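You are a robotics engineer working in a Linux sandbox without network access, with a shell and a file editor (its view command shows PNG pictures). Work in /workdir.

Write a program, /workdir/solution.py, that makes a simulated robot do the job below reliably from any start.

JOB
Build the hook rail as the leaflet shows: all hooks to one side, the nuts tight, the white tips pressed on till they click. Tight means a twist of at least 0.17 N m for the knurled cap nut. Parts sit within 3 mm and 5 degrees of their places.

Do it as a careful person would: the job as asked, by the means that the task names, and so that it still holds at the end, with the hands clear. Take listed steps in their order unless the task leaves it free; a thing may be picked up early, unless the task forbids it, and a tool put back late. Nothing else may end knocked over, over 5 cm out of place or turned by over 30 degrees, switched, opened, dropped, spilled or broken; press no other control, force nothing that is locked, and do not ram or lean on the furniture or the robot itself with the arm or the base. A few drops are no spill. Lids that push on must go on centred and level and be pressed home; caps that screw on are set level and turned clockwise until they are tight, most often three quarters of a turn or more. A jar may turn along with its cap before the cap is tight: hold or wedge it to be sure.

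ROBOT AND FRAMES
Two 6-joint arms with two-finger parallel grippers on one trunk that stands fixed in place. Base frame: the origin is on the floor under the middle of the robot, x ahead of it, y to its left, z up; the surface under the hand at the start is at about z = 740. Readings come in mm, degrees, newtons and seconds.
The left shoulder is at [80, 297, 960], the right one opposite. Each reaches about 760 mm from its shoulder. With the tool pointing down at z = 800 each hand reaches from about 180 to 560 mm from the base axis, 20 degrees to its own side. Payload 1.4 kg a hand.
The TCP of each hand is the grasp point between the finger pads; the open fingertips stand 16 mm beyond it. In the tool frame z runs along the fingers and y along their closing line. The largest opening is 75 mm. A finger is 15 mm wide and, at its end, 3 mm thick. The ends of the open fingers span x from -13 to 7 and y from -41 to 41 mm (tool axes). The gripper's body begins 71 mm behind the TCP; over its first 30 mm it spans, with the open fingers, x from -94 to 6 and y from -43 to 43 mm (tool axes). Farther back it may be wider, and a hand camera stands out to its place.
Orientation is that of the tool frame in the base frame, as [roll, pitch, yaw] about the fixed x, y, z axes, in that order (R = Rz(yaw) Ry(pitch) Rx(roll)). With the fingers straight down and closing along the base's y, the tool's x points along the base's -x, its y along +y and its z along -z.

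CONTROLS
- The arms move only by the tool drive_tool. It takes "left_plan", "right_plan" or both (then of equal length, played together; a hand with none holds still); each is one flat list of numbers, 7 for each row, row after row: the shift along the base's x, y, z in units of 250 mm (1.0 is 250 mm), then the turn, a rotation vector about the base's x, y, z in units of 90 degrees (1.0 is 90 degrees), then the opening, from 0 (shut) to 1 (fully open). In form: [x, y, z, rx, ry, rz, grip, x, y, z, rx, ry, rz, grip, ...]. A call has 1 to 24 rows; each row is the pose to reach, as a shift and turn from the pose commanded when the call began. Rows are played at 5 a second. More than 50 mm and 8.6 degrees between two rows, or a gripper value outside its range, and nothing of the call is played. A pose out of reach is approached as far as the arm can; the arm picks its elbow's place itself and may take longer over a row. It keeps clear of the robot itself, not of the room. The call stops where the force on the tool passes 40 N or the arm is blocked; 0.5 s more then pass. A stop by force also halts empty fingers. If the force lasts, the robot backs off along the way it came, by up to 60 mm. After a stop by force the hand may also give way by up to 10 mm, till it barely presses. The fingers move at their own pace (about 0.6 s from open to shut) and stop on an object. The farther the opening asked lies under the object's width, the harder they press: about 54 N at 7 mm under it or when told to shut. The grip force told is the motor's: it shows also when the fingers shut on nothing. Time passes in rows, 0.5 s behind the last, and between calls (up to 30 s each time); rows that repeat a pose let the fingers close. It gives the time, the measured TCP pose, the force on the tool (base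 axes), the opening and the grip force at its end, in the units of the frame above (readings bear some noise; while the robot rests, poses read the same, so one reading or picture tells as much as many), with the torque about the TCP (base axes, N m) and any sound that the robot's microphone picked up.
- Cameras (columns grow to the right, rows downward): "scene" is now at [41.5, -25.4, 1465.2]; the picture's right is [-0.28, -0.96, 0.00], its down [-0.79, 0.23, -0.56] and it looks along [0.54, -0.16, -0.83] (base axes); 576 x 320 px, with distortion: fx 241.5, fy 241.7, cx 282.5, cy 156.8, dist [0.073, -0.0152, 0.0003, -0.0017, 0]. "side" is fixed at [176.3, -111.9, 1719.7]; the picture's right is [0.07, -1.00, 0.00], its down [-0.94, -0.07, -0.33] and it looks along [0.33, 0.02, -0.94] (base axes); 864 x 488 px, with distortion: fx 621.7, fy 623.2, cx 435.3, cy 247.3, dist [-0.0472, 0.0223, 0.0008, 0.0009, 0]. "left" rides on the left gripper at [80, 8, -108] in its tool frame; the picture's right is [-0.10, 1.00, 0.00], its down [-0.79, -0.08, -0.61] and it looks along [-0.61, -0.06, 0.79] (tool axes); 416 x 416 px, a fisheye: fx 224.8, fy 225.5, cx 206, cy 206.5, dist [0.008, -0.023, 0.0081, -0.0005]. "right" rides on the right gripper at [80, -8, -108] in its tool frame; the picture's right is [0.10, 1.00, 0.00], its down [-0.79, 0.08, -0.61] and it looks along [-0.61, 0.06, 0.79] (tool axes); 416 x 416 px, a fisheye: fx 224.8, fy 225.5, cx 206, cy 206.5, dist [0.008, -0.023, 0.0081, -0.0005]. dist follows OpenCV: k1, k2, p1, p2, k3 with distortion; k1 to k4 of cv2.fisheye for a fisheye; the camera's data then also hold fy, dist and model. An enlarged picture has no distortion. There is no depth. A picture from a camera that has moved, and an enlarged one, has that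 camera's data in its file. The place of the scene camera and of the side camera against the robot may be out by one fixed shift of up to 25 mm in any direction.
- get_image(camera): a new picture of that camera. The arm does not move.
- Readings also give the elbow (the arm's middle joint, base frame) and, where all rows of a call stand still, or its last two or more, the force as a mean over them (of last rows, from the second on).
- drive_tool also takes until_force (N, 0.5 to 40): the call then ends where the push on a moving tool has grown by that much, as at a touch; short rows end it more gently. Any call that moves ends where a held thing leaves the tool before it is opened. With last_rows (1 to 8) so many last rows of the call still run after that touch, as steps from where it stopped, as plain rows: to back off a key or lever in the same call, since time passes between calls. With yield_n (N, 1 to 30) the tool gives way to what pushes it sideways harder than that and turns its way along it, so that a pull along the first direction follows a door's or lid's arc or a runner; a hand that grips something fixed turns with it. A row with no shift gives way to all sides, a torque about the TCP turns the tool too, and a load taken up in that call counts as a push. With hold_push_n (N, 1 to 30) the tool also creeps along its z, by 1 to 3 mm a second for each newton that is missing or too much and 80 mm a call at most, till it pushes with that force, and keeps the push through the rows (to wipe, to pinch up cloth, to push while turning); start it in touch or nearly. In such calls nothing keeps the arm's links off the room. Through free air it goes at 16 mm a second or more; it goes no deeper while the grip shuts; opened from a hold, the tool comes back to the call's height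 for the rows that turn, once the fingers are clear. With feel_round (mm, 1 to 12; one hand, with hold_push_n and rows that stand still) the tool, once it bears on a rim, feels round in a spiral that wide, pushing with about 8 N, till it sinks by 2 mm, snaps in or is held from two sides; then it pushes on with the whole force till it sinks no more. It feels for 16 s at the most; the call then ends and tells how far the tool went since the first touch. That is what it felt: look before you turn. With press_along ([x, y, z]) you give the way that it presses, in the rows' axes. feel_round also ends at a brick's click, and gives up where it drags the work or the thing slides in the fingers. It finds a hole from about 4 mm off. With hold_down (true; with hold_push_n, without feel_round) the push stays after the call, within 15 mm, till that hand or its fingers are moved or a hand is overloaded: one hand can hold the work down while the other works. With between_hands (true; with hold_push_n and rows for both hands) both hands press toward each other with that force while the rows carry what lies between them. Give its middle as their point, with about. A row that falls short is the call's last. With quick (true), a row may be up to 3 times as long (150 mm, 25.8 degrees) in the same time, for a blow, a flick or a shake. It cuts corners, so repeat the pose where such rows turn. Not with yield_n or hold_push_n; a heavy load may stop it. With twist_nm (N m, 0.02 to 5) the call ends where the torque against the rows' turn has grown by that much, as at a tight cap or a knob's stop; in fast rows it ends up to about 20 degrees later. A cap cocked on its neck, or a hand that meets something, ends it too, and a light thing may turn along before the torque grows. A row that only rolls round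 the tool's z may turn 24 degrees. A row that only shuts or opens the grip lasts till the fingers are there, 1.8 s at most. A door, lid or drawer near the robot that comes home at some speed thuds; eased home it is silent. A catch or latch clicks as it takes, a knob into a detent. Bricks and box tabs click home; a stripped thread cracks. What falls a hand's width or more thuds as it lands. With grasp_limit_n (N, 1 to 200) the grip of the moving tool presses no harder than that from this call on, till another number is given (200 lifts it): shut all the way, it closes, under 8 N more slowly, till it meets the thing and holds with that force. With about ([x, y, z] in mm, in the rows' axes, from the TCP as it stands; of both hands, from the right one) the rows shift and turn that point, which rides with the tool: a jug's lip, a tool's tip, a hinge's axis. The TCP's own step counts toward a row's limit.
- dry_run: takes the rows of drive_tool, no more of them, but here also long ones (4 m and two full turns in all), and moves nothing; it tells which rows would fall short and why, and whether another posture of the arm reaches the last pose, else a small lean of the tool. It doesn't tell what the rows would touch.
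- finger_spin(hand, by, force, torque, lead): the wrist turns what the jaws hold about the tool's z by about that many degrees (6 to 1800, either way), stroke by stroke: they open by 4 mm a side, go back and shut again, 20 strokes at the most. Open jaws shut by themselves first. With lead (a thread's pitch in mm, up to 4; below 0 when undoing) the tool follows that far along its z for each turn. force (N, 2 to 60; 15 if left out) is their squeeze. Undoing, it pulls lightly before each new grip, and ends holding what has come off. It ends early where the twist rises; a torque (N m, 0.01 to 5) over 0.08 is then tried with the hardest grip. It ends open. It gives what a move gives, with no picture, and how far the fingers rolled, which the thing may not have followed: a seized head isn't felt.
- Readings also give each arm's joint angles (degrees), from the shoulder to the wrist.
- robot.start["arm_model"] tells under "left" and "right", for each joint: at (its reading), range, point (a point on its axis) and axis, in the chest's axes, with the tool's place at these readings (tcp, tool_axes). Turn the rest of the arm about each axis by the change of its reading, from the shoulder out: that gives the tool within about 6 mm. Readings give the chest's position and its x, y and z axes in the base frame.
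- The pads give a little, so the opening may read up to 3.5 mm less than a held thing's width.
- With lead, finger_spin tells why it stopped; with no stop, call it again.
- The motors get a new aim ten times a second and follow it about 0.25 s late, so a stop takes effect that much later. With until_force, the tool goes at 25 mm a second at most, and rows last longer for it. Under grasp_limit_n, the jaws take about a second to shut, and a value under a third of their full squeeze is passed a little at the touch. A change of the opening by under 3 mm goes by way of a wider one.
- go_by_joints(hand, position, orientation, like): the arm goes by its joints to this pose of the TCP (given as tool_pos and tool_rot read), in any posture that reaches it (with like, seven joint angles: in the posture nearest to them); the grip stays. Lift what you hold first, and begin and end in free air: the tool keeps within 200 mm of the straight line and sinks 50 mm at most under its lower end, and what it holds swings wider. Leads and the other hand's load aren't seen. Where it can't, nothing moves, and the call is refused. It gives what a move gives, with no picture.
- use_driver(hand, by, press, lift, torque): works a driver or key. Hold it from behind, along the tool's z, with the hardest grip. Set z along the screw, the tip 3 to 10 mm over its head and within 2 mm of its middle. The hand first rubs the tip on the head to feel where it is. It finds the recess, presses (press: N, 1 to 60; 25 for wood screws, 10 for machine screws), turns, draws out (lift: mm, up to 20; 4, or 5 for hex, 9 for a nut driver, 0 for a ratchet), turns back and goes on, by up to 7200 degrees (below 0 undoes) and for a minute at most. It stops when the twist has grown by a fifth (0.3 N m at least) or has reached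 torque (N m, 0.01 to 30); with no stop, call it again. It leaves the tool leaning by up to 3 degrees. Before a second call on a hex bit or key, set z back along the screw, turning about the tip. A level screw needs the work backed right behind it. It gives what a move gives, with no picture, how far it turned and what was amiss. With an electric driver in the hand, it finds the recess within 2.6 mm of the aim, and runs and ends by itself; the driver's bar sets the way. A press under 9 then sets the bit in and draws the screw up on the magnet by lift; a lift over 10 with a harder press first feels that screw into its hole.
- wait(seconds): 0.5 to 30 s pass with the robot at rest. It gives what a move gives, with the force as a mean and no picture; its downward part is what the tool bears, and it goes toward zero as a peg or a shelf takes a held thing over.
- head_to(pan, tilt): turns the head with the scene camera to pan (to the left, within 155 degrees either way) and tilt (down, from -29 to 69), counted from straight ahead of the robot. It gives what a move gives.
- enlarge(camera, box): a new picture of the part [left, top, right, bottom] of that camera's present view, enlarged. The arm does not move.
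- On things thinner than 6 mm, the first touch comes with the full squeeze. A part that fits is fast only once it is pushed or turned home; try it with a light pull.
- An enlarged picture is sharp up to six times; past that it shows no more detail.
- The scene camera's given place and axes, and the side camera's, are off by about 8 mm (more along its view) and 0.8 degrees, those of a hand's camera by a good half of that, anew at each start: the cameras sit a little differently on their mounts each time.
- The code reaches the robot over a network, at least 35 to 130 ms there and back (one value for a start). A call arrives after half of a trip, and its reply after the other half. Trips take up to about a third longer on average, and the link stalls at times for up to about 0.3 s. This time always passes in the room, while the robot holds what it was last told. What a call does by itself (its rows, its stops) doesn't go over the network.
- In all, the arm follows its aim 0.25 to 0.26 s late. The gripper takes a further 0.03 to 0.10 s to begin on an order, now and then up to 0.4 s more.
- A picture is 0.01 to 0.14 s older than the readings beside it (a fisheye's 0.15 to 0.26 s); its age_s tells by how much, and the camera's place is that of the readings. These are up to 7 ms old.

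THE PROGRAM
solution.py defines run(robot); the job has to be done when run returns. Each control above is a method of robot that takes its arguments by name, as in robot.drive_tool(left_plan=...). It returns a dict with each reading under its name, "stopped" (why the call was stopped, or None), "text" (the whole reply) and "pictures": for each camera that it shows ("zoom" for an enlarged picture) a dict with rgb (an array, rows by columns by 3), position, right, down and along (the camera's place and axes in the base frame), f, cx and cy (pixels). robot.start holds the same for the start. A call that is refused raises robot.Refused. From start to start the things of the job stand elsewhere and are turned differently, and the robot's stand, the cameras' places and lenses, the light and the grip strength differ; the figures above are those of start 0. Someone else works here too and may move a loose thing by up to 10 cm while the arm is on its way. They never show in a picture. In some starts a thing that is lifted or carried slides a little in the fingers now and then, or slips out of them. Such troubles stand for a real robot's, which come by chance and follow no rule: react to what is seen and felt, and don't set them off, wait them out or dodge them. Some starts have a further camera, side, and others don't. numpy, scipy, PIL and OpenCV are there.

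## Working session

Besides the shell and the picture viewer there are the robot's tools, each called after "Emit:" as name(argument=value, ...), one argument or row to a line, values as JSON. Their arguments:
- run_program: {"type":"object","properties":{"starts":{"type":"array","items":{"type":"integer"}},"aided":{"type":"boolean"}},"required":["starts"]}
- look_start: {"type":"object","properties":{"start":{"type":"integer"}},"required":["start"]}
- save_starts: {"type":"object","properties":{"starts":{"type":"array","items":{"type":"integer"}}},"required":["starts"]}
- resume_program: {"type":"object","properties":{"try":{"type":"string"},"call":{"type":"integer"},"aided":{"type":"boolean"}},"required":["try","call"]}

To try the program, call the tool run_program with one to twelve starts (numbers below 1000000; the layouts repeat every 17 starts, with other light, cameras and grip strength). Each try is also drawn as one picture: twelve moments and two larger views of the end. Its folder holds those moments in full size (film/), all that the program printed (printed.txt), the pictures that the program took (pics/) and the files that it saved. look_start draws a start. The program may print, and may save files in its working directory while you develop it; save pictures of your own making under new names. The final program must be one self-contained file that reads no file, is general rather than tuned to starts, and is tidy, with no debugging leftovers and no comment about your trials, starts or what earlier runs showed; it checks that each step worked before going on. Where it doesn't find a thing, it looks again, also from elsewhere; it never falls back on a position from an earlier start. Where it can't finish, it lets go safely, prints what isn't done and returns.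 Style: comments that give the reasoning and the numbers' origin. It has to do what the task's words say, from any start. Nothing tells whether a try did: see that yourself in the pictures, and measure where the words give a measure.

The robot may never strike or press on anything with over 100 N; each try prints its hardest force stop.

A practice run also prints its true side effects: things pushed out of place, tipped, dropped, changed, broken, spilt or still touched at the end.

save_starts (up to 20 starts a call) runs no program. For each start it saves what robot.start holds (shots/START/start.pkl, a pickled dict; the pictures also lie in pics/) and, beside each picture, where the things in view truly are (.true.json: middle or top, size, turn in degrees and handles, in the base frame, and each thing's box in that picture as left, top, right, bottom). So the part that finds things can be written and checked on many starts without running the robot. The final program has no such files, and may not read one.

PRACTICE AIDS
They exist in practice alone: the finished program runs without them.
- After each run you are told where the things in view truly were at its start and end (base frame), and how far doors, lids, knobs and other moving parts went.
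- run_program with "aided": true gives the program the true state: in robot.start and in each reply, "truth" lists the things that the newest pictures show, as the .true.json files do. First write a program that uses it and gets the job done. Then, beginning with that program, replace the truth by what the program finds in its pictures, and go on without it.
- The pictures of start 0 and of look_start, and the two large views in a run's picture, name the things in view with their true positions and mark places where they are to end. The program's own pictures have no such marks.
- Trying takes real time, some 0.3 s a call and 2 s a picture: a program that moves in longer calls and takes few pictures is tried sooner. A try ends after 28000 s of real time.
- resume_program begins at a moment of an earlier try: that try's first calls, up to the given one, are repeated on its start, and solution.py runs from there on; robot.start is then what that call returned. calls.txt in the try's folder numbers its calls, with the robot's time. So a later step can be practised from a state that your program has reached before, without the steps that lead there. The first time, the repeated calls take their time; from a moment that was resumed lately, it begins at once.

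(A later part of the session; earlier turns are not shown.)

```bash
cd /workdir && cat src/60_job.py dev/00_log.py dev/e1.py lib.py tplan.py mont.py lay.py; python3 lay.py | head -80
```

```text
# ---------------------------------------------------------------- finding and fetching

# Hand poses for the calibration: stud, yaw against the arm's own direction, tilt, and the
# TCP's height over the stud. They differ in each wrist joint, to tell the errors apart.
TEST_POSES = dict(right=[(2, 0, 0, 90), (3, 0, 0, 35), (3, 70, 5, 45), (2, -60, 5, 45), (1, 0, 30, 40),
                         (0, 0, 22, 35), (2, 0, -10, 40)],
                  left=[(0, 0, 15, 110), (0, 35, 25, 50), (0, -20, 35, 40)])
STUD_SPOT = 50.0 * UP        # in the stud's bright thread, which is what a fit goes by


class Hands(Workplace):
    """Finds things with the cameras, takes them up and sets them down."""

    def __init__(self, robot):
        super().__init__()
        self.robot = robot
        self.right, self.left = Arm(robot, "right"), Arm(robot, "left")
        self.head_error = None

    def travel(self, arm, target, load=None, opening=None):
        if arm.play(self.route(arm, target, load), opening=opening):
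            raise Setback("the %s hand was stopped on its way" % arm.side)

    def park(self, arm):
        """Out to its own side, clear of the other arm and of the head camera's view."""
        outward = 85.0 * np.sign(arm.base[1])
        target = arm.base * [1, 1, 0] + flat(outward) * 260 + UP * 1020, attitude(outward)
        if norm(arm.goal[0] - target[0]) > 60:
            arm.play(self.route(arm, target) if self.plate else arm.arc(arm.goal, target))

    def survey(self):
        """Map the table with the head camera."""
        self.park(self.left)
        self.park(self.right)
        self.robot.head_to(pan=-12, tilt=60)          # the middle of the tiles
        lens = View(self.robot.get_image(camera="scene")["pictures"]["scene"])
        boxes = [lens.box(np.array([(x, y, z) for x in xs for y in ys for z in (TABLE, TABLE + 20)]), 96)
                 for xs in TILE_XS for ys in TILE_YS]
        tiles = [View(self.robot.enlarge(camera="scene", box=box)["pictures"]["zoom"]) for box in boxes]
        if self.head_error is None:
            plate = Survey(tiles).strip("plate", 62, TABLE)
            if plate is None:
                raise Setback("the wall plate is not in sight")
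            self.head_error = plate.pos[2] - TABLE
        for tile in tiles:
            tile.pos = tile.pos - UP * self.head_error
        self.map = Survey(tiles)
        level = lambda thing, height: thing.at(self.map.ground(self.map.view.pixels(thing.pos), height))
        self.plate = level(self.map.strip("plate", 62, TABLE), TABLE)
        bar = level(self.map.strip("bar", 33, BAR_LIES), BAR_LIES)
        self.blocks = [Thing("blocks", bar.pos, bar.axes, [block((-28, 28), (y - 8, y + 8), (-14, 0)) for y in (-85, 85)])]
        self.leaflet = self.map.leaflet()
        self.loose = [bar]
        self.loose += self.map.parts(self.things())
        log("survey", [(p.kind, p.pos[:2].round().tolist()) for p in self.loose], self.plate.pos)

    def look(self, arm, thing, reach, spread, turns=(0,), but=None, level=True, cover=()):
        """Find the thing in an enlarged picture, within `reach` mm of where it is expected."""
        view = arm.close_view(thing.skin, reach + 4)
        cover = [arm.fingers_in(view), *cover] + [other for other in self.things(but) if other.kind != "plate"
                                                  and other.gap(np.array([thing.pos, view.pos])).min() < 120]
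        rough = search(view, thing, reach, turns, grain=0.5, cover=cover, level=level)
        found = refine([view], rough, spread, cover=cover, prior=rough if reach > 8 else thing)
        found.view = view
        show(view, [found], thing.kind, cover)
        return found

    def calibrate(self, arm):
        """Look at the studs from several sides, and work out from that where the hand truly is."""
        play = 8.0 if arm is self.right else 0.5
        surveyed, arm.sightings = self.plate, []
        if arm is self.left:
            arm.errors[6:9] = self.right.errors[6:9]
        for number, (index, yaw, tilt, height) in enumerate(TEST_POSES[arm.side]):
            pos = self.plate.world(STUD_PLACES[index]) + UP * (STUD_TOP + height)
            outward = unit((pos - arm.base) * [1, 1, 0])
            axes = attitude(heading(outward) + yaw, tilt)
            poses = [(pos - mm * outward, axes) for mm in range(60 * (number == 0), 300, 10)]
            pose = next((pose for pose in poses if arm.slack(*pose) > 12
                         and arm.clearance([pose], FULL_OPENING, self.things()) > 15), None)
            if pose is None:
                continue
            self.travel(arm, pose, opening=FULL_OPENING)
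            arm.settle(*pose)
            if number == 0:
                arm.find_fingers()
                # The studs are all alike, so first the plate's ends have to tell which is which.
                view = arm.wide_view()
                rough = search(view, self.plate, 70, range(-6, 7, 2), grain=1.5, step=3, cover=[arm.fingers_in(view)])
                show(view, [rough], "plate")
                for spot in STUD_PLACES[[0, 3]] + STUD_SPOT:
                    arm.sight(view, rough.world(spot), spot, 1.5)
                self.plate = arm.calibrate(surveyed, play)
            eye, lens_axes = arm.camera_pose(*arm.pose, arm.errors)
            for place in STUD_PLACES:
                stud = Thing("stud", self.plate.world(place))
                top = stud.world(STUD_SPOT)
                if unit(top - eye) @ lens_axes[:, 2] > 0.7 and arm.sees(top):
                    found = self.look(arm, stud, 14, [3, 3, 1, 2, 2, 0])
                    if found.match > 0.35:
                        arm.sight(found.view, found.world(STUD_SPOT), place + STUD_SPOT, 0.12)
            self.plate = arm.calibrate(surveyed, play)
            log("cal", number, len(arm.sightings), arm.errors, self.plate.pos, norm(arm.fit.fun[:3 * len(arm.sightings)].reshape(-1, 3)))

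    def take(self, arm, grip, part, known):
        """Pick up the part; gives its pose in the hand."""
        hook = part.kind == "hook"
        self.travel(arm, drawn_back(grip.on(part), HOVER), opening=grip.opening)
        arm.settle(*drawn_back(grip.on(part), HOVER))
        part = self.look(arm, part, 18, [3, 3, 3, 0, 0, 3 * hook], range(-8, 9, 2) if hook else (0,), but=known)
        log("look1", part.kind, part.pos - known.pos, part.match)
        arm.settle(*drawn_back(grip.on(part), 24))
        again = self.look(arm, part, 4, [2, 2, 2, 0, 0, 2 * hook], but=known)
        log("look2", again.pos - part.pos, again.match)
        part = again
        pos, axes = grip.on(part)
        stop = arm.move(*drawn_back((pos, axes), 3), step=8, until_force=12)
        arm.settle(pos, axes, wobble=1.5, within=0.6)
        log("down", stop, arm.pose[0] - pos, arm.force)
        again = self.look(arm, part, 3, [2, 2, 2, 0, 0, 2 * hook], but=known)
        log("look3", again.pos - part.pos, again.match)
        arm.grip(0)
        log("shut", arm.width, arm.force)
        load = part.seen_from(*arm.pose)
        self.loose.remove(known)
        arm.settle(*drawn_back((pos, axes), HOVER))
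        again = self.look(arm, load.carried_by(*arm.pose), 4, [2, 2, 2, 2, 2, 2 * hook], level=False)
        new = again.seen_from(*again.view.tool)
        log("held", arm.width, new.pos - load.pos, to_rotvec(new.axes @ load.axes.T), again.match)
        return new


_log=[None,0,None]
def log(*a):
    if _log[0] is None: _log[0]=open('log.txt','w')
    f=lambda x: np.array2string(x,precision=1,suppress_small=True,max_line_width=300) if isinstance(x,np.ndarray) else '%.2f'%x if isinstance(x,float) else str(x)
    _log[0].write(' '.join(map(f,a))+'\n');_log[0].flush()
def show(view,things,name,cover=()):
    import pickle
    im=(255*(np.clip(view.rgb,0,255)/255.)**.7).astype(np.uint8)
    for t in things:
        for x,y in outline(view,t,1.,cover)[1]: im[int(round(y)),int(round(x))]=(255,0,0)
    cv2.putText(im,'%d %s '%(_log[1],name)+' '.join('%.2f'%t.match for t in things),(3,14),0,.5,(0,255,255),1)
    cv2.imwrite('v%03d_%s.jpg'%(_log[1],name),im[...,::-1],[1,92])
    pickle.dump((dict(view.__dict__),[(t.kind,t.pos,t.axes) for t in things],[(t.kind,t.pos,t.axes,getattr(t,'opening',None)) for t in cover]),open('v%03d_%s.pkl'%(_log[1],name),'wb'))
    _log[1]+=1

def run(robot):
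    J=Hands(robot);J.survey();R=J.right
    J.calibrate(R)
    for kind,tilts in (('spacer',[0]),('nut',[0]),('tip',[0]),('hook',[0]),('spacer',[30,44]),('nut',[30,44]),('tip',[25,35]),('hook',[20,30])):
        for part in sorted([p for p in J.loose if p.kind==kind],key=lambda p:abs(norm((p.pos-R.base)[:2])-380-4*tilts[0])):
            r=J.transfer(R,part,[(0,part)],grips(kind,tilts))
            if r: break
        if not r: continue
        g,a,b=r;log('==',kind,g.tilt,a.yaw+g.turned,part.pos,R.reply['time_s'])
        load=J.take(R,g,a,part)
        p,ax=R.goal
        st=R.move(p-UP*30,step=10);st=R.move(p-UP*55,step=5,until_force=6)
        log('touch',st,load.carried_by(*R.pose).pos)
        J.loose.append(load.carried_by(*R.pose));J.loose[-1]=J.loose[-1].at(J.loose[-1].pos*[1,1,0]+UP*TABLE,turn(2,J.loose[-1].yaw))
        R.grip(g.opening);R.move(*drawn_back(R.goal,HOVER))
    J.park(R);J.calibrate(J.left)
import glob,pickle,json,sys
for f in sorted(glob.glob('/workdir/src/*.py')): exec(compile(open(f).read(),f,'exec'))
from PIL import Image
class Fake:
    def __init__(s,start): s.start=start
def load_pic(png):
    d=json.load(open(png[:-4]+'.json'));d['rgb']=np.array(Image.open(png).convert('RGB'));return d
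def sheet(ims,cols,out='/workdir/pics/m.png',scale=1):
    ims=[cv2.resize(np.ascontiguousarray(i),None,fx=scale,fy=scale,interpolation=cv2.INTER_AREA if scale<1 else cv2.INTER_CUBIC) for i in ims]
    h=max(i.shape[0] for i in ims);w=max(i.shape[1] for i in ims)
    W=np.zeros((h*((len(ims)+cols-1)//cols),w*min(cols,len(ims)),3),np.uint8)
    for k,i in enumerate(ims): W[h*(k//cols):h*(k//cols)+i.shape[0],w*(k%cols):w*(k%cols)+i.shape[1]]=i
    Image.fromarray(W).save(out)
def draw(view,things,cover=(),gamma=.7,text='',step=.8,up=1):
    im=(255*(view.rgb/255.)**gamma).astype(np.uint8)
    if up!=1: im=cv2.resize(im,None,fx=up,fy=up,interpolation=cv2.INTER_CUBIC)
    for t in things:
        for x,y in (outline(view,t,step,cover)[1]+.5)*up-.5:
            im[int(round(y)),int(round(x))]=(255,0,0)
    cv2.putText(im,text,(3,14),0,.45,(0,255,255),1)
    return im
np.set_printoptions(linewidth=200,suppress=True)
def tune(D,shape,p0,steps,rounds=3):
    """D: [views, thing, spread, cover]; joint Gauss-Newton by coordinate probing"""
    p=np.array(p0,float);steps=np.array(steps,float)
    def ev(p,keep=False):
        S=shape(p);c=0
        for e in D:
            r=refine(e[0],Thing(e[1].kind,e[1].pos,e[1].axes,S),e[2],cover=e[3]);c+=getattr(r,'soft',0)
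            if keep: e[1]=r
        return c/len(D)
    for k in range(rounds):
        ev(p,True);c0=ev(p)
        for i in range(len(p)):
            for sg in (1,-1):
                moved=False
                while True:
                    q=p.copy();q[i]+=sg*steps[i];c=ev(q)
                    if c<=c0: break
                    p,c0,moved=q,c,True
                if moved: break
        print(k,p.round(2),round(c0,4),flush=True);steps*=.55
    ev(p,True)
    return p
def log(*a): pass
def show(*a,**k): pass
def load_view(f):
    d,th,cov=pickle.load(open(f,'rb'));v=View.__new__(View);v.__dict__.update(d)
    return v,[Thing(*t) for t in th if t[0] in SHAPES],cov
from lib import *
import time
W=pickle.load(open('/tmp/worlds.pkl','rb'))
SEAT=dict(spacer=6,bar=22,hook=24,nut=40,tip=52)
for s in map(int,sys.argv[1:]):
    w=W[s];d=pickle.load(open(f'runs/007_start{s}/data.pkl','rb'));R,L=Arm(Fake(d['start']),'right'),Arm(Fake(d['start']),'left')
    R.errors[6:9]=L.errors[6:9]=w['off']
    P=Workplace();P.map=Survey([View(t) for t in d['tiles']])
    T=[Thing(*t) for t in w['things']];P.plate=T[-2];bar=T[-1];P.loose=T[:-2]+[bar];P.leaflet=Thing('leaflet',*w['leaf'][:2],[Hull(np.unique(w['leaf'][2],axis=0))])
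    t0=time.time();print('start',s,end=' ')
    for kind in ('spacer','bar','hook','nut','tip'):
        out=[]
        for k in range(1 if kind=='bar' else 4):
            loc=Thing(kind,STUD_PLACES[k]*(kind!='bar')+UP*SEAT[kind]-(PRONG if kind=='tip' else 0),turn(2,180*(kind!='bar')));tg=loc.carried_by(P.plate.pos,P.plate.axes)
            c=sorted([p for p in P.loose if p.kind==kind],key=lambda p:norm(p.pos-R.base))
            if not c: continue
            part=c[0];txt=''
            for n in range(3):
                r=P.transfer(R,part,[(0,tg)],grips(kind,[t for t in TILTS if t<=30]))
                if r: txt+='F%d'%r[0].tilt+('(%d,%d)'%(r[0].turned,r[0].roll) if kind=='bar' else '');break
                if kind=='bar': txt+='NONE';break
                sp=P.free_spots(part,R)
                for A in (R,L):
                    r=P.transfer(A,part,sp,grips(kind,prong=True))
                    if r: break
                if not r: txt+='NONE'+str(part.pos.round());break
                txt+='%s%s%d>'%(A.side[0],'p'*(r[0].hold=='prong'),r[0].tilt);P.loose.remove(part);part=r[2];P.loose.append(part)
            P.loose.remove(part);P.fitted.append(loc);out.append(txt)
        print('|',kind,*out,end=' ')
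    print(round(time.time()-t0),flush=True)
import sys
from PIL import Image, ImageDraw
def mont(files,out,cols=3,scale=1.0):
    ims=[Image.open(f).convert('RGB') for f in files]
    ims=[i.resize((int(i.width*scale),int(i.height*scale)),Image.LANCZOS) for i in ims]
    w=max(i.width for i in ims);h=max(i.height for i in ims)
    W=Image.new('RGB',(w*min(cols,len(ims)),h*((len(ims)+cols-1)//cols)))
    for k,(i,f) in enumerate(zip(ims,files)):
        ImageDraw.Draw(i).text((2,2),f.split('/')[-1][:-4],fill=(255,255,0))
        W.paste(i,(w*(k%cols),h*(k//cols)))
    W.save(out)
if __name__=='__main__':
    mont(sys.argv[3:],'/workdir/pics/m.png',int(sys.argv[1]),float(sys.argv[2]))
import pickle,json,glob,numpy as np
from PIL import Image
for s in range(17):
    d=pickle.load(open(f'shots/{s}/start.pkl','rb'))
    th={}
    for f in glob.glob(f'shots/{s}/pics/*.true.json'):
        for t in json.load(open(f))['things']:
            th[(t['name'],tuple(t['centre']))]=t
    print(s,list(d['pictures']),d['head pan, tilt'],d['left_tool_pos'],d['right_tool_pos'],d['chest position'],len(th))
    for n in ['wall plate','face bar','rail spacer','rail hook','knurled cap nut','hook tip']:
        print('   ',n,[(*map(int,t['centre']),int(t['yaw'])) for k,t in th.items() if k[0]==n], set(tuple(t['size']) for k,t in th.items() if k[0]==n))
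    print('   other',[t for k,t in th.items() if k[0] not in ['wall plate','face bar','rail spacer','rail hook','knurled cap nut','hook tip']])
ims=[Image.open(f'shots/{s}/pics/000_scene.png') for s in range(17)]
for j in range(2):
    W=Image.new('RGB',(576*3,320*3))
    for i,im in enumerate(ims[j*9:j*9+9]): W.paste(im,(576*(i%3),320*(i//3)))
    W.save(f'pics/scenes{j}.png')
0 ['scene', 'right', 'left', 'side'] [-16.2, 55.8] [354.5, 247.4, 955.8] [283.0, -427.1, 1003.2] [0.1, -0.0, 959.8] 16
    wall plate [(487, -138, 768, -90)] {(340.0, 60.0, 56.0)}
    face bar [(575, -70, 757, -81)] {(340.0, 30.0, 6.0)}
    rail spacer [(523, 303, 748, -119), (493, 129, 748, 161), (556, 154, 748, 39), (620, 281, 748, 179)] {(20.0, 20.0, 16.0)}
    rail hook [(403, -452, 760, -122), (586, -410, 760, -82), (341, -45, 760, -179), (467, -377, 760, 100)] {(22.0, 70.0, 40.0)}
    knurled cap nut [(711, 160, 751, 44), (448, 168, 751, 7), (443, 219, 751, 146)] {(22.0, 22.0, 22.0)}
    hook tip [(293, -337, 748, 42), (377, -276, 748, -166), (276, 68, 748, -169)] {(15.0, 15.0, 16.0)}
   other []
1 ['scene', 'right', 'left', 'side'] [-23.6, 61.9] [317.9, 102.6, 956.1] [292.4, -160.6, 1008.8] [-0.1, 0.1, 960.0] 16
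    wall plate [(407, -201, 768, -89)] {(340.0, 60.0, 56.0)}
    face bar [(483, -127, 757, -89)] {(340.0, 30.0, 6.0)}
    rail spacer [(433, 20, 748, -17), (548, -53, 748, -172), (303, 52, 748, -90), (470, 80, 748, 111)] {(20.0, 20.0, 16.0)}
    rail hook [(242, -442, 760, 63), (492, -555, 760, -179), (408, -443, 760, 168), (239, -350, 760, -34)] {(22.0, 70.0, 40.0)}
    knurled cap nut [(241, -71, 751, 38), (600, 71, 751, -148), (380, 220, 751, 11)] {(22.0, 22.0, 22.0)}
    hook tip [(295, -113, 748, -74), (190, -32, 748, -166), (221, -525, 748, -110)] {(15.0, 15.0, 16.0)}
   other []
2 ['scene', 'right', 'left', 'side'] [-1.5, 61.1] [351.8, 179.4, 955.7] [338.9, -510.1, 955.5] [-0.3, 0.0, 960.1] 16
    wall plate [(489, -133, 768, -85)] {(340.0, 60.0, 56.0)}
    face bar [(580, -100, 757, -90)] {(340.0, 30.0, 6.0)}
    rail spacer [(453, 232, 748, -14), (415, 129, 748, -157), (435, 181, 748, -90), (634, 271, 748, 0)] {(20.0, 20.0, 16.0)}
    rail hook [(308, -235, 760, 92), (604, -423, 760, -107), (482, -371, 760, -39), (344, -447, 760, -62)] {(22.0, 70.0, 40.0)}
    knurled cap nut [(670, 86, 751, -3), (390, -19, 751, 114), (364, -179, 751, 126)] {(22.0, 22.0, 22.0)}
    hook tip [(416, -113, 748, -19), (281, -275, 748, 13), (383, -75, 748, 69)] {(15.0, 15.0, 16.0)}
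   other []
3 ['scene', 'right', 'left', 'side'] [-17.1, 62.1] [309.4, 125.4, 956.0] [267.5, -450.9, 1012.6] [0.1, 0.2, 960.2] 16
    wall plate [(430, -150, 768, -90)] {(340.0, 60.0, 56.0)}
    face bar [(521, -100, 757, -89)] {(340.0, 30.0, 6.0)}
    rail spacer [(334, -41, 748, -64), (376, 167, 748, -37), (339, 122, 748, 76), (589, 28, 748, 107)] {(20.0, 20.0, 16.0)}
    rail hook [(279, -348, 760, 92), (594, -368, 760, 31), (374, -564, 760, 117), (557, -483, 760, -108)] {(22.0, 70.0, 40.0)}
    knurled cap nut [(301, 61, 751, -91), (548, 133, 751, 55), (653, 90, 751, -38)] {(22.0, 22.0, 22.0)}
    hook tip [(298, 118, 748, -134), (230, -2, 748, 136), (331, -103, 748, 135)] {(15.0, 15.0, 16.0)}
   other []
4 ['scene', 'right', 'left', 'side'] [-37.4, 63.2] [295.3, 403.0, 975.2] [324.4, -226.2, 994.9] [-0.1, 0.1, 960.1] 16
    wall plate [(448, -292, 768, -90)] {(340.0, 60.0, 56.0)}
    face bar [(530, -145, 757, -94)] {(340.0, 30.0, 6.0)}
    rail spacer [(254, -267, 748, 160), (344, -136, 748, 138), (393, -44, 748, -138), (350, -30, 748, 106)] {(20.0, 20.0, 16.0)}
    rail hook [(602, -367, 760, -179), (331, -268, 760, -139), (354, -541, 760, 20), (334, -333, 760, 90)] {(22.0, 70.0, 40.0)}
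    knurled cap nut [(496, 86, 751, 95), (454, 28, 751, 10), (522, 135, 751, 103)] {(22.0, 22.0, 22.0)}
    hook tip [(601, -51, 748, -91), (375, -203, 748, 30), (405, 87, 748, 27)] {(15.0, 15.0, 16.0)}
   other []
5 ['scene', 'right', 'left', 'side'] [-18.6, 62.2] [320.7, 93.3, 956.0] [255.5, -463.7, 1021.3] [-0.3, -0.1, 960.0] 16
    wall plate [(468, -179, 768, -91)] {(340.0, 60.0, 56.0)}
    face bar [(577, -179, 757, -98)] {(340.0, 30.0, 6.0)}
    rail spacer [(393, -75, 748, 10), (355, 79, 748, -61), (287, 39, 748, -44), (468, 73, 748, 94)] {(20.0, 20.0, 16.0)}
    rail hook [(684, -532, 760, 35), (423, -537, 760, 84), (350, -251, 760, 101), (471, -461, 760, 92)] {(22.0, 70.0, 40.0)}
    knurled cap nut [(291, 174, 751, -41), (346, -13, 751, 38), (302, -87, 751, 150)] {(22.0, 22.0, 22.0)}
    hook tip [(571, 49, 748, -149), (378, -398, 748, 31), (633, 111, 748, 141)] {(15.0, 15.0, 16.0)}
   other []
6 ['scene', 'right', 'left', 'side'] [-27.9, 63.6] [270.5, 45.2, 955.7] [357.7, -266.8, 955.9] [0.1, -0.1, 960.0] 16
    wall plate [(378, -151, 768, -86)] {(340.0, 60.0, 56.0)}
    face bar [(479, -123, 757, -89)] {(340.0, 30.0, 6.0)}
    rail spacer [(343, 198, 748, -132), (236, -114, 748, 135), (459, 133, 748, -31), (548, -124, 748, -79)] {(20.0, 20.0, 16.0)}
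    rail hook [(435, -437, 760, -25), (266, -366, 760, -94), (541, -300, 760, -19), (265, -496, 760, 70)] {(22.0, 70.0, 40.0)}
    knurled cap nut [(240, -64, 751, -73), (284, -183, 751, -150), (344, 75, 751, -67)] {(22.0, 22.0, 22.0)}
    hook tip [(257, -408, 748, 27), (219, 9, 748, 129), (403, 102, 748, 90)] {(15.0, 15.0, 16.0)}
   other []
7 ['scene', 'right', 'left', 'side'] [-29.1, 60.3] [300.2, 145.2, 1001.5] [268.3, -453.5, 954.1] [-0.1, 0.0, 960.0] 16
    wall plate [(439, -187, 768, -91)] {(340.0, 60.0, 56.0)}
    face bar [(552, -133, 757, -98)] {(340.0, 30.0, 6.0)}
    rail spacer [(285, 80, 748, -88), (410, 49, 748, 75), (324, -95, 748, 61), (453, 137, 748, 60)] {(20.0, 20.0, 16.0)}
    rail hook [(316, -360, 760, -102), (602, -395, 760, -178), (538, -461, 760, 177), (428, -456, 760, 26)] {(22.0, 70.0, 40.0)}
    knurled cap nut [(503, 139, 751, 61), (417, 194, 751, -112), (337, -174, 751, 161)] {(22.0, 22.0, 22.0)}
    hook tip [(376, 201, 748, -30), (282, -179, 748, -48), (310, -265, 748, 158)] {(15.0, 15.0, 16.0)}
   other []
8 ['scene', 'right', 'left', 'side'] [-14.0, 63.2] [355.4, 227.2, 955.4] [315.4, -109.6, 986.0] [0.1, 0.1, 960.1] 16
    wall plate [(431, -71, 768, -86)] {(340.0, 60.0, 56.0)}
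    face bar [(544, -72, 757, -91)] {(340.0, 30.0, 6.0)}
    rail spacer [(227, 171, 748, -32), (479, 195, 748, -173), (585, 149, 748, -16), (606, 88, 748, 61)] {(20.0, 20.0, 16.0)}
    rail hook [(369, -444, 760, -74), (432, -314, 760, 101), (317, -211, 760, 114), (573, -360, 760, 77)] {(22.0, 70.0, 40.0)}
    knurled cap nut [(565, 308, 751, 154), (497, 315, 751, -175), (286, -129, 751, 156)] {(22.0, 22.0, 22.0)}
    hook tip [(275, 132, 748, 88), (374, 196, 748, -175), (373, -361, 748, -90)] {(15.0, 15.0, 16.0)}
   other []
9 ['scene', 'right', 'left', 'side'] [-3.5, 51.9] [358.0, 165.9, 955.7] [335.1, -513.5, 955.6] [-0.1, 0.0, 960.0] 16
    wall plate [(494, -154, 768, -89)] {(340.0, 60.0, 56.0)}
    face bar [(571, -105, 757, -88)] {(340.0, 30.0, 6.0)}
    rail spacer [(293, 35, 748, -97), (573, 152, 748, 113), (299, -83, 748, 121), (419, 8, 748, 178)] {(20.0, 20.0, 16.0)}
    rail hook [(513, -502, 760, -101), (498, -374, 760, 70), (331, -321, 760, 56), (389, -497, 760, 4)] {(22.0, 70.0, 40.0)}
    knurled cap nut [(324, -187, 751, -59), (501, 99, 751, 32), (406, 98, 751, 14)] {(22.0, 22.0, 22.0)}
    hook tip [(351, -259, 748, -166), (382, -22, 748, -129), (393, -158, 748, 34)] {(15.0, 15.0, 16.0)}
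   other []Exception ignored on flushing sys.stdout:
BrokenPipeError: [Errno 32] Broken pipe
```

View /workdir/start0/pics/000_side.png

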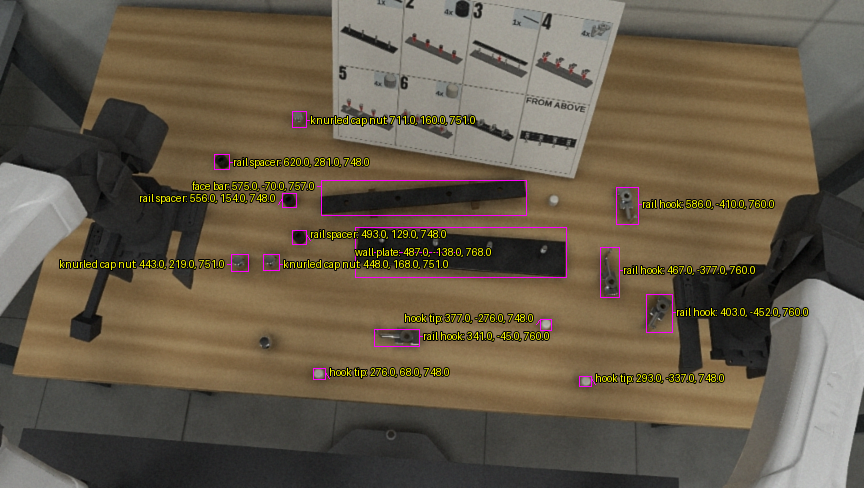

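```bash
cd /workdir && ls pics runs runs/008_start7 | head -120; cat runs/008_start7/log.txt | cut -c1-220 | head -70
```

```text
pics:
m.png
m1.png
scenes0.png
scenes1.png
t_hook.png
t_nut.png
t_spacer.png
t_tip.png

runs:
002_start0
003_start0
004_start0
004_start1
004_start10
004_start3
005_start0
005_start3
006_start0
006_start3
007_start0
007_start1
007_start10
007_start11
007_start13
007_start14
007_start16
007_start2
007_start4
007_start5
007_start6
007_start7
008_start0
008_start14
008_start7

runs/008_start7:
calls.txt
film
film.png
log.txt
pics
printed.txt
solution.py
v000_fingers.jpg
v000_fingers.pkl
v001_plate.jpg
v001_plate.pkl
v002_stud.jpg
v002_stud.pkl
v003_stud.jpg
v003_stud.pkl
v004_stud.jpg
v004_stud.pkl
v005_stud.jpg
v005_stud.pkl
v006_stud.jpg
v006_stud.pkl
v007_stud.jpg
v007_stud.pkl
v008_stud.jpg
v008_stud.pkl
v009_stud.jpg
v009_stud.pkl
v010_stud.jpg
v010_stud.pkl
v011_stud.jpg
v011_stud.pkl
v012_stud.jpg
v012_stud.pkl
v013_stud.jpg
v013_stud.pkl
v014_stud.jpg
v014_stud.pkl
v015_stud.jpg
v015_stud.pkl
v016_stud.jpg
v016_stud.pkl
v017_stud.jpg
v017_stud.pkl
v018_stud.jpg
v018_stud.pkl
v019_spacer.jpg
v019_spacer.pkl
v020_spacer.jpg
v020_spacer.pkl
v021_spacer.jpg
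v021_spacer.pkl
v022_spacer.jpg
v022_spacer.pkl
v023_nut.jpg
v023_nut.pkl
v024_nut.jpg
v024_nut.pkl
v025_nut.jpg
v025_nut.pkl
v026_nut.jpg
v026_nut.pkl
v027_tip.jpg
v027_tip.pkl
v028_tip.jpg
v028_tip.pkl
v029_tip.jpg
v029_tip.pkl
v030_tip.jpg
v030_tip.pkl
v031_hook.jpg
v031_hook.pkl
v032_hook.jpg
v032_hook.pkl
v033_hook.jpg
v033_hook.pkl
v034_hook.jpg
v034_hook.pkl
v035_spacer.jpg
v035_spacer.pkl
v036_spacer.jpg
v036_spacer.pkl
v037_spacer.jpg
survey [('bar', [537.0, -130.0]), ('hook', [590.0, -405.0]), ('hook', [526.0, -472.0]), ('nut', [487.0, 141.0]), ('spacer', [436.0, 140.0]), ('hook', [411.0, -440.0]), ('nut', [400.0, 196.0]), ('spacer', [395.0, 51.0]), 
fingers right [ 1.6  2.8 -3.2] 0.51
cal 0 4 [-0.   0.1  0.2  0.8 -1.1 -0.7 -3.8  1.1 -0.9  0.   0.   0.   0.   0.  -0. ] [ 427.6 -185.4  740. ] [0.6 0.5 0.7 0.3]
cal 1 6 [ 0.   0.1  0.2  2.2 -1.3 -1.6  1.6  3.4  1.6  0.  -0.   0.1  0.1  0.   0. ] [ 426.7 -185.8  740. ] [0.6 0.4 0.8 0.4 0.5 0.5]
cal 2 9 [ 0.2 -0.   0.4  1.3 -2.  -2.9 -4.9  3.8  0.4 -0.1 -0.3 -0.1 -0.5 -0.   0.1] [ 427.8 -185.8  740. ] [0.5 0.3 0.8 0.5 1.2 0.6 0.2 0.3 0.5]
cal 3 11 [ 0.2 -0.   0.5  1.3 -1.9 -2.8 -5.   3.4  0.7 -0.1 -0.4  0.1 -0.5 -0.1  0.3] [ 427.8 -185.8  740. ] [0.6 0.3 0.7 0.9 1.3 0.6 0.4 0.3 0.5 0.2 0.8]
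cal 4 14 [ 0.2  0.   1.3  0.6 -1.6 -2.4 -2.4  3.1  4.6  0.  -0.2  0.1 -0.3 -0.1  0.6] [ 427.4 -185.7  740. ] [0.6 0.3 0.7 0.9 1.5 0.7 0.4 0.3 0.8 0.2 0.8 0.2 0.4 0.5]
cal 5 16 [ 0.2  0.6  0.6  1.2 -1.5 -2.9 -2.2  2.1  7.1 -0.  -0.2 -0.   0.2 -0.1  0.4] [ 427.3 -185.6  740. ] [0.6 0.3 0.7 1.4 1.4 0.8 0.6 0.5 1.3 0.2 0.7 1.1 1.  1.5 1.  1. ]
cal 6 19 [ 0.2  0.6  1.   0.2 -1.7 -2.8 -1.9  2.8  8.4 -0.1 -0.3  0.  -0.1  0.3  0.7] [ 427.3 -185.7  740. ] [0.6 0.3 1.  1.2 1.1 0.6 0.5 0.8 1.5 0.6 1.  1.2 0.9 1.4 1.8 1.4 1.8 1.3 0.7]
== spacer 0 60.00 [269.8  80.5 740. ] 61.20
look1 spacer [5.9 3.8 1.6] 0.65
look2 [ 0.1 -0.3  0.4] 0.75
down None [-0.1  0.5  0.3] [-0.3 -0.3  0.2]
look3 [ 0.7 -1.5 -0.2] 0.79
shut 18.40 [1.2 2.6 2.4]
held 18.40 [ 0.6  0.5 -0.1] [-0.8 -1.2  0. ] 0.76
touch stopped in row 5 (right hand): the force on the tool changed by as much as was asked; the commanded pose now lies on the row's line, as far along as the tool got [274.3  84.  742.3]
== nut 0 30.00 [ 326.  -171.6  740. ] 87.10
look1 nut [-0.1  0.4 -1.8] 0.66
look2 [-0.2 -0.1  1.1] 0.68
down None [-0.4 -0.4 -0.1] [1.9 0.  0.2]
look3 [-1.1  0.6  0.6] 0.78
shut 20.90 [ 0.5  0.4 -0.1]
held 20.90 [0.4 1.1 0.8] [-0.1  0.4  0. ] 0.62
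touch stopped in row 5 (right hand): the force on the tool changed by as much as was asked; the commanded pose now lies on the row's line, as far along as the tool got [ 325.  -171.1  738.6]
== tip 0 40.00 [ 283.8 -137.6  740. ] 111.70
look1 tip [ 1.9  2.9 -0.4] 0.91
look2 [0.  0.3 0.5] 0.86
down None [-0.2 -0.4  0.5] [ 0.4 -0.1  3.7]
look3 [-0.5  1.  -0.8] 0.80
shut 13.30 [0.6 0.2 1.8]
held 13.30 [ 0.5  0.8 -0.3] [-1.6  0.3  0. ] 1.00
touch stopped in row 5 (right hand): the force on the tool changed by as much as was asked; the commanded pose now lies on the row's line, as far along as the tool got [ 285.  -134.   740.5]
== hook 0 -64.69 [ 411.2 -439.6  740. ] 133.30
look1 hook [-1.7 -1.4 -2.1] 0.56
look2 [-0.3 -1.6 -1.1] 0.59
down None [ 0.4 -0.3  0.6] [-3.  -0.4  0.3]
look3 [-1.   0.4 -0.3] 0.57
shut 20.90 [-1.5  0.2  0.5]
held 20.90 [ 0.5  0.6 -0.1] [ 0.4 -0.2 -0.2] 0.63
touch stopped in row 5 (right hand): the force on the tool changed by as much as was asked; the commanded pose now lies on the row's line, as far along as the tool got [ 407.6 -440.6  737.3]
== spacer 30 50.00 [394.8  50.8 740. ] 158.40
look1 spacer [ 6.2  1.  -0.4] 0.70
look2 [-1.  -0.   0.8] 0.76
down None [ 0.2 -0.1  0.5] [-1.2 -1.4  0.2]
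look3 [-0.9  0.9  0.2] 0.77
shut 17.60 [ 0.5 -0.1  0.8]
held 17.60 [-0.5  0.3 -0.8] [-0.5  0.4  0.3] 0.75
touch stopped in row 5 (right hand): the force on the tool changed by as much as was asked; the commanded pose now lies on the row's line, as far along as the tool got [395.8  47.1 741.3]
== nut 30 60.00 [400.4 196.1 740. ] 182.80
look1 nut [8.7 3.3 1.2] 0.56
look2 [ 0.6 -0.9 -0.4] 0.56
down None [0.3 0.2 0.6] [ 0.7  1.5 -0.1]
look3 [0.5 0.2 0.1] 0.56
shut 20.90 [-2.3 -1.6  0.5]
held 20.90 [-0.4  0.  -1.6] [-1.2 -1.   0.7] 0.67
touch stopped in row 5 (right hand): the force on the tool changed by as much as was asked; the commanded pose now lies on the row's line, as far along as the tool got [404.8 190.8 741.4]
== tip 25 50.00 [389.  111.7 740. ] 207.70
look1 tip [ 0.8 -3.7 -1.6] 0.47
look2 [0.7 0.8 1.4] 0.58
down None [-0.1 -0.5 -0.4] [-2.3 -2.6  1.3]
look3 [-0.2 -1.9  0.9] 0.65
shut 20.20 [-1.7 -1.9  2.1]
held 20.20 [ 0.6  2.8 -2. ] [ 0.2 -0.6 -0.1] 0.57
touch stopped in row 5 (right hand): the force on the tool changed by as much as was asked; the commanded pose now lies on the row's line, as far along as the tool got [384.2 105.2 742. ]
== hook 20 271.23 [ 526.1 -471.7  740. ] 229.90
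look1 hook [-2.3 -7.3 -0.8] 0.61
look2 [ 0.1 -0.1 -0.6] 0.61
down None [ 1.1 -0.1  1.1] [-1.   0.6  0. ]
look3 [-0.1  0.5  0.7] 0.71
```

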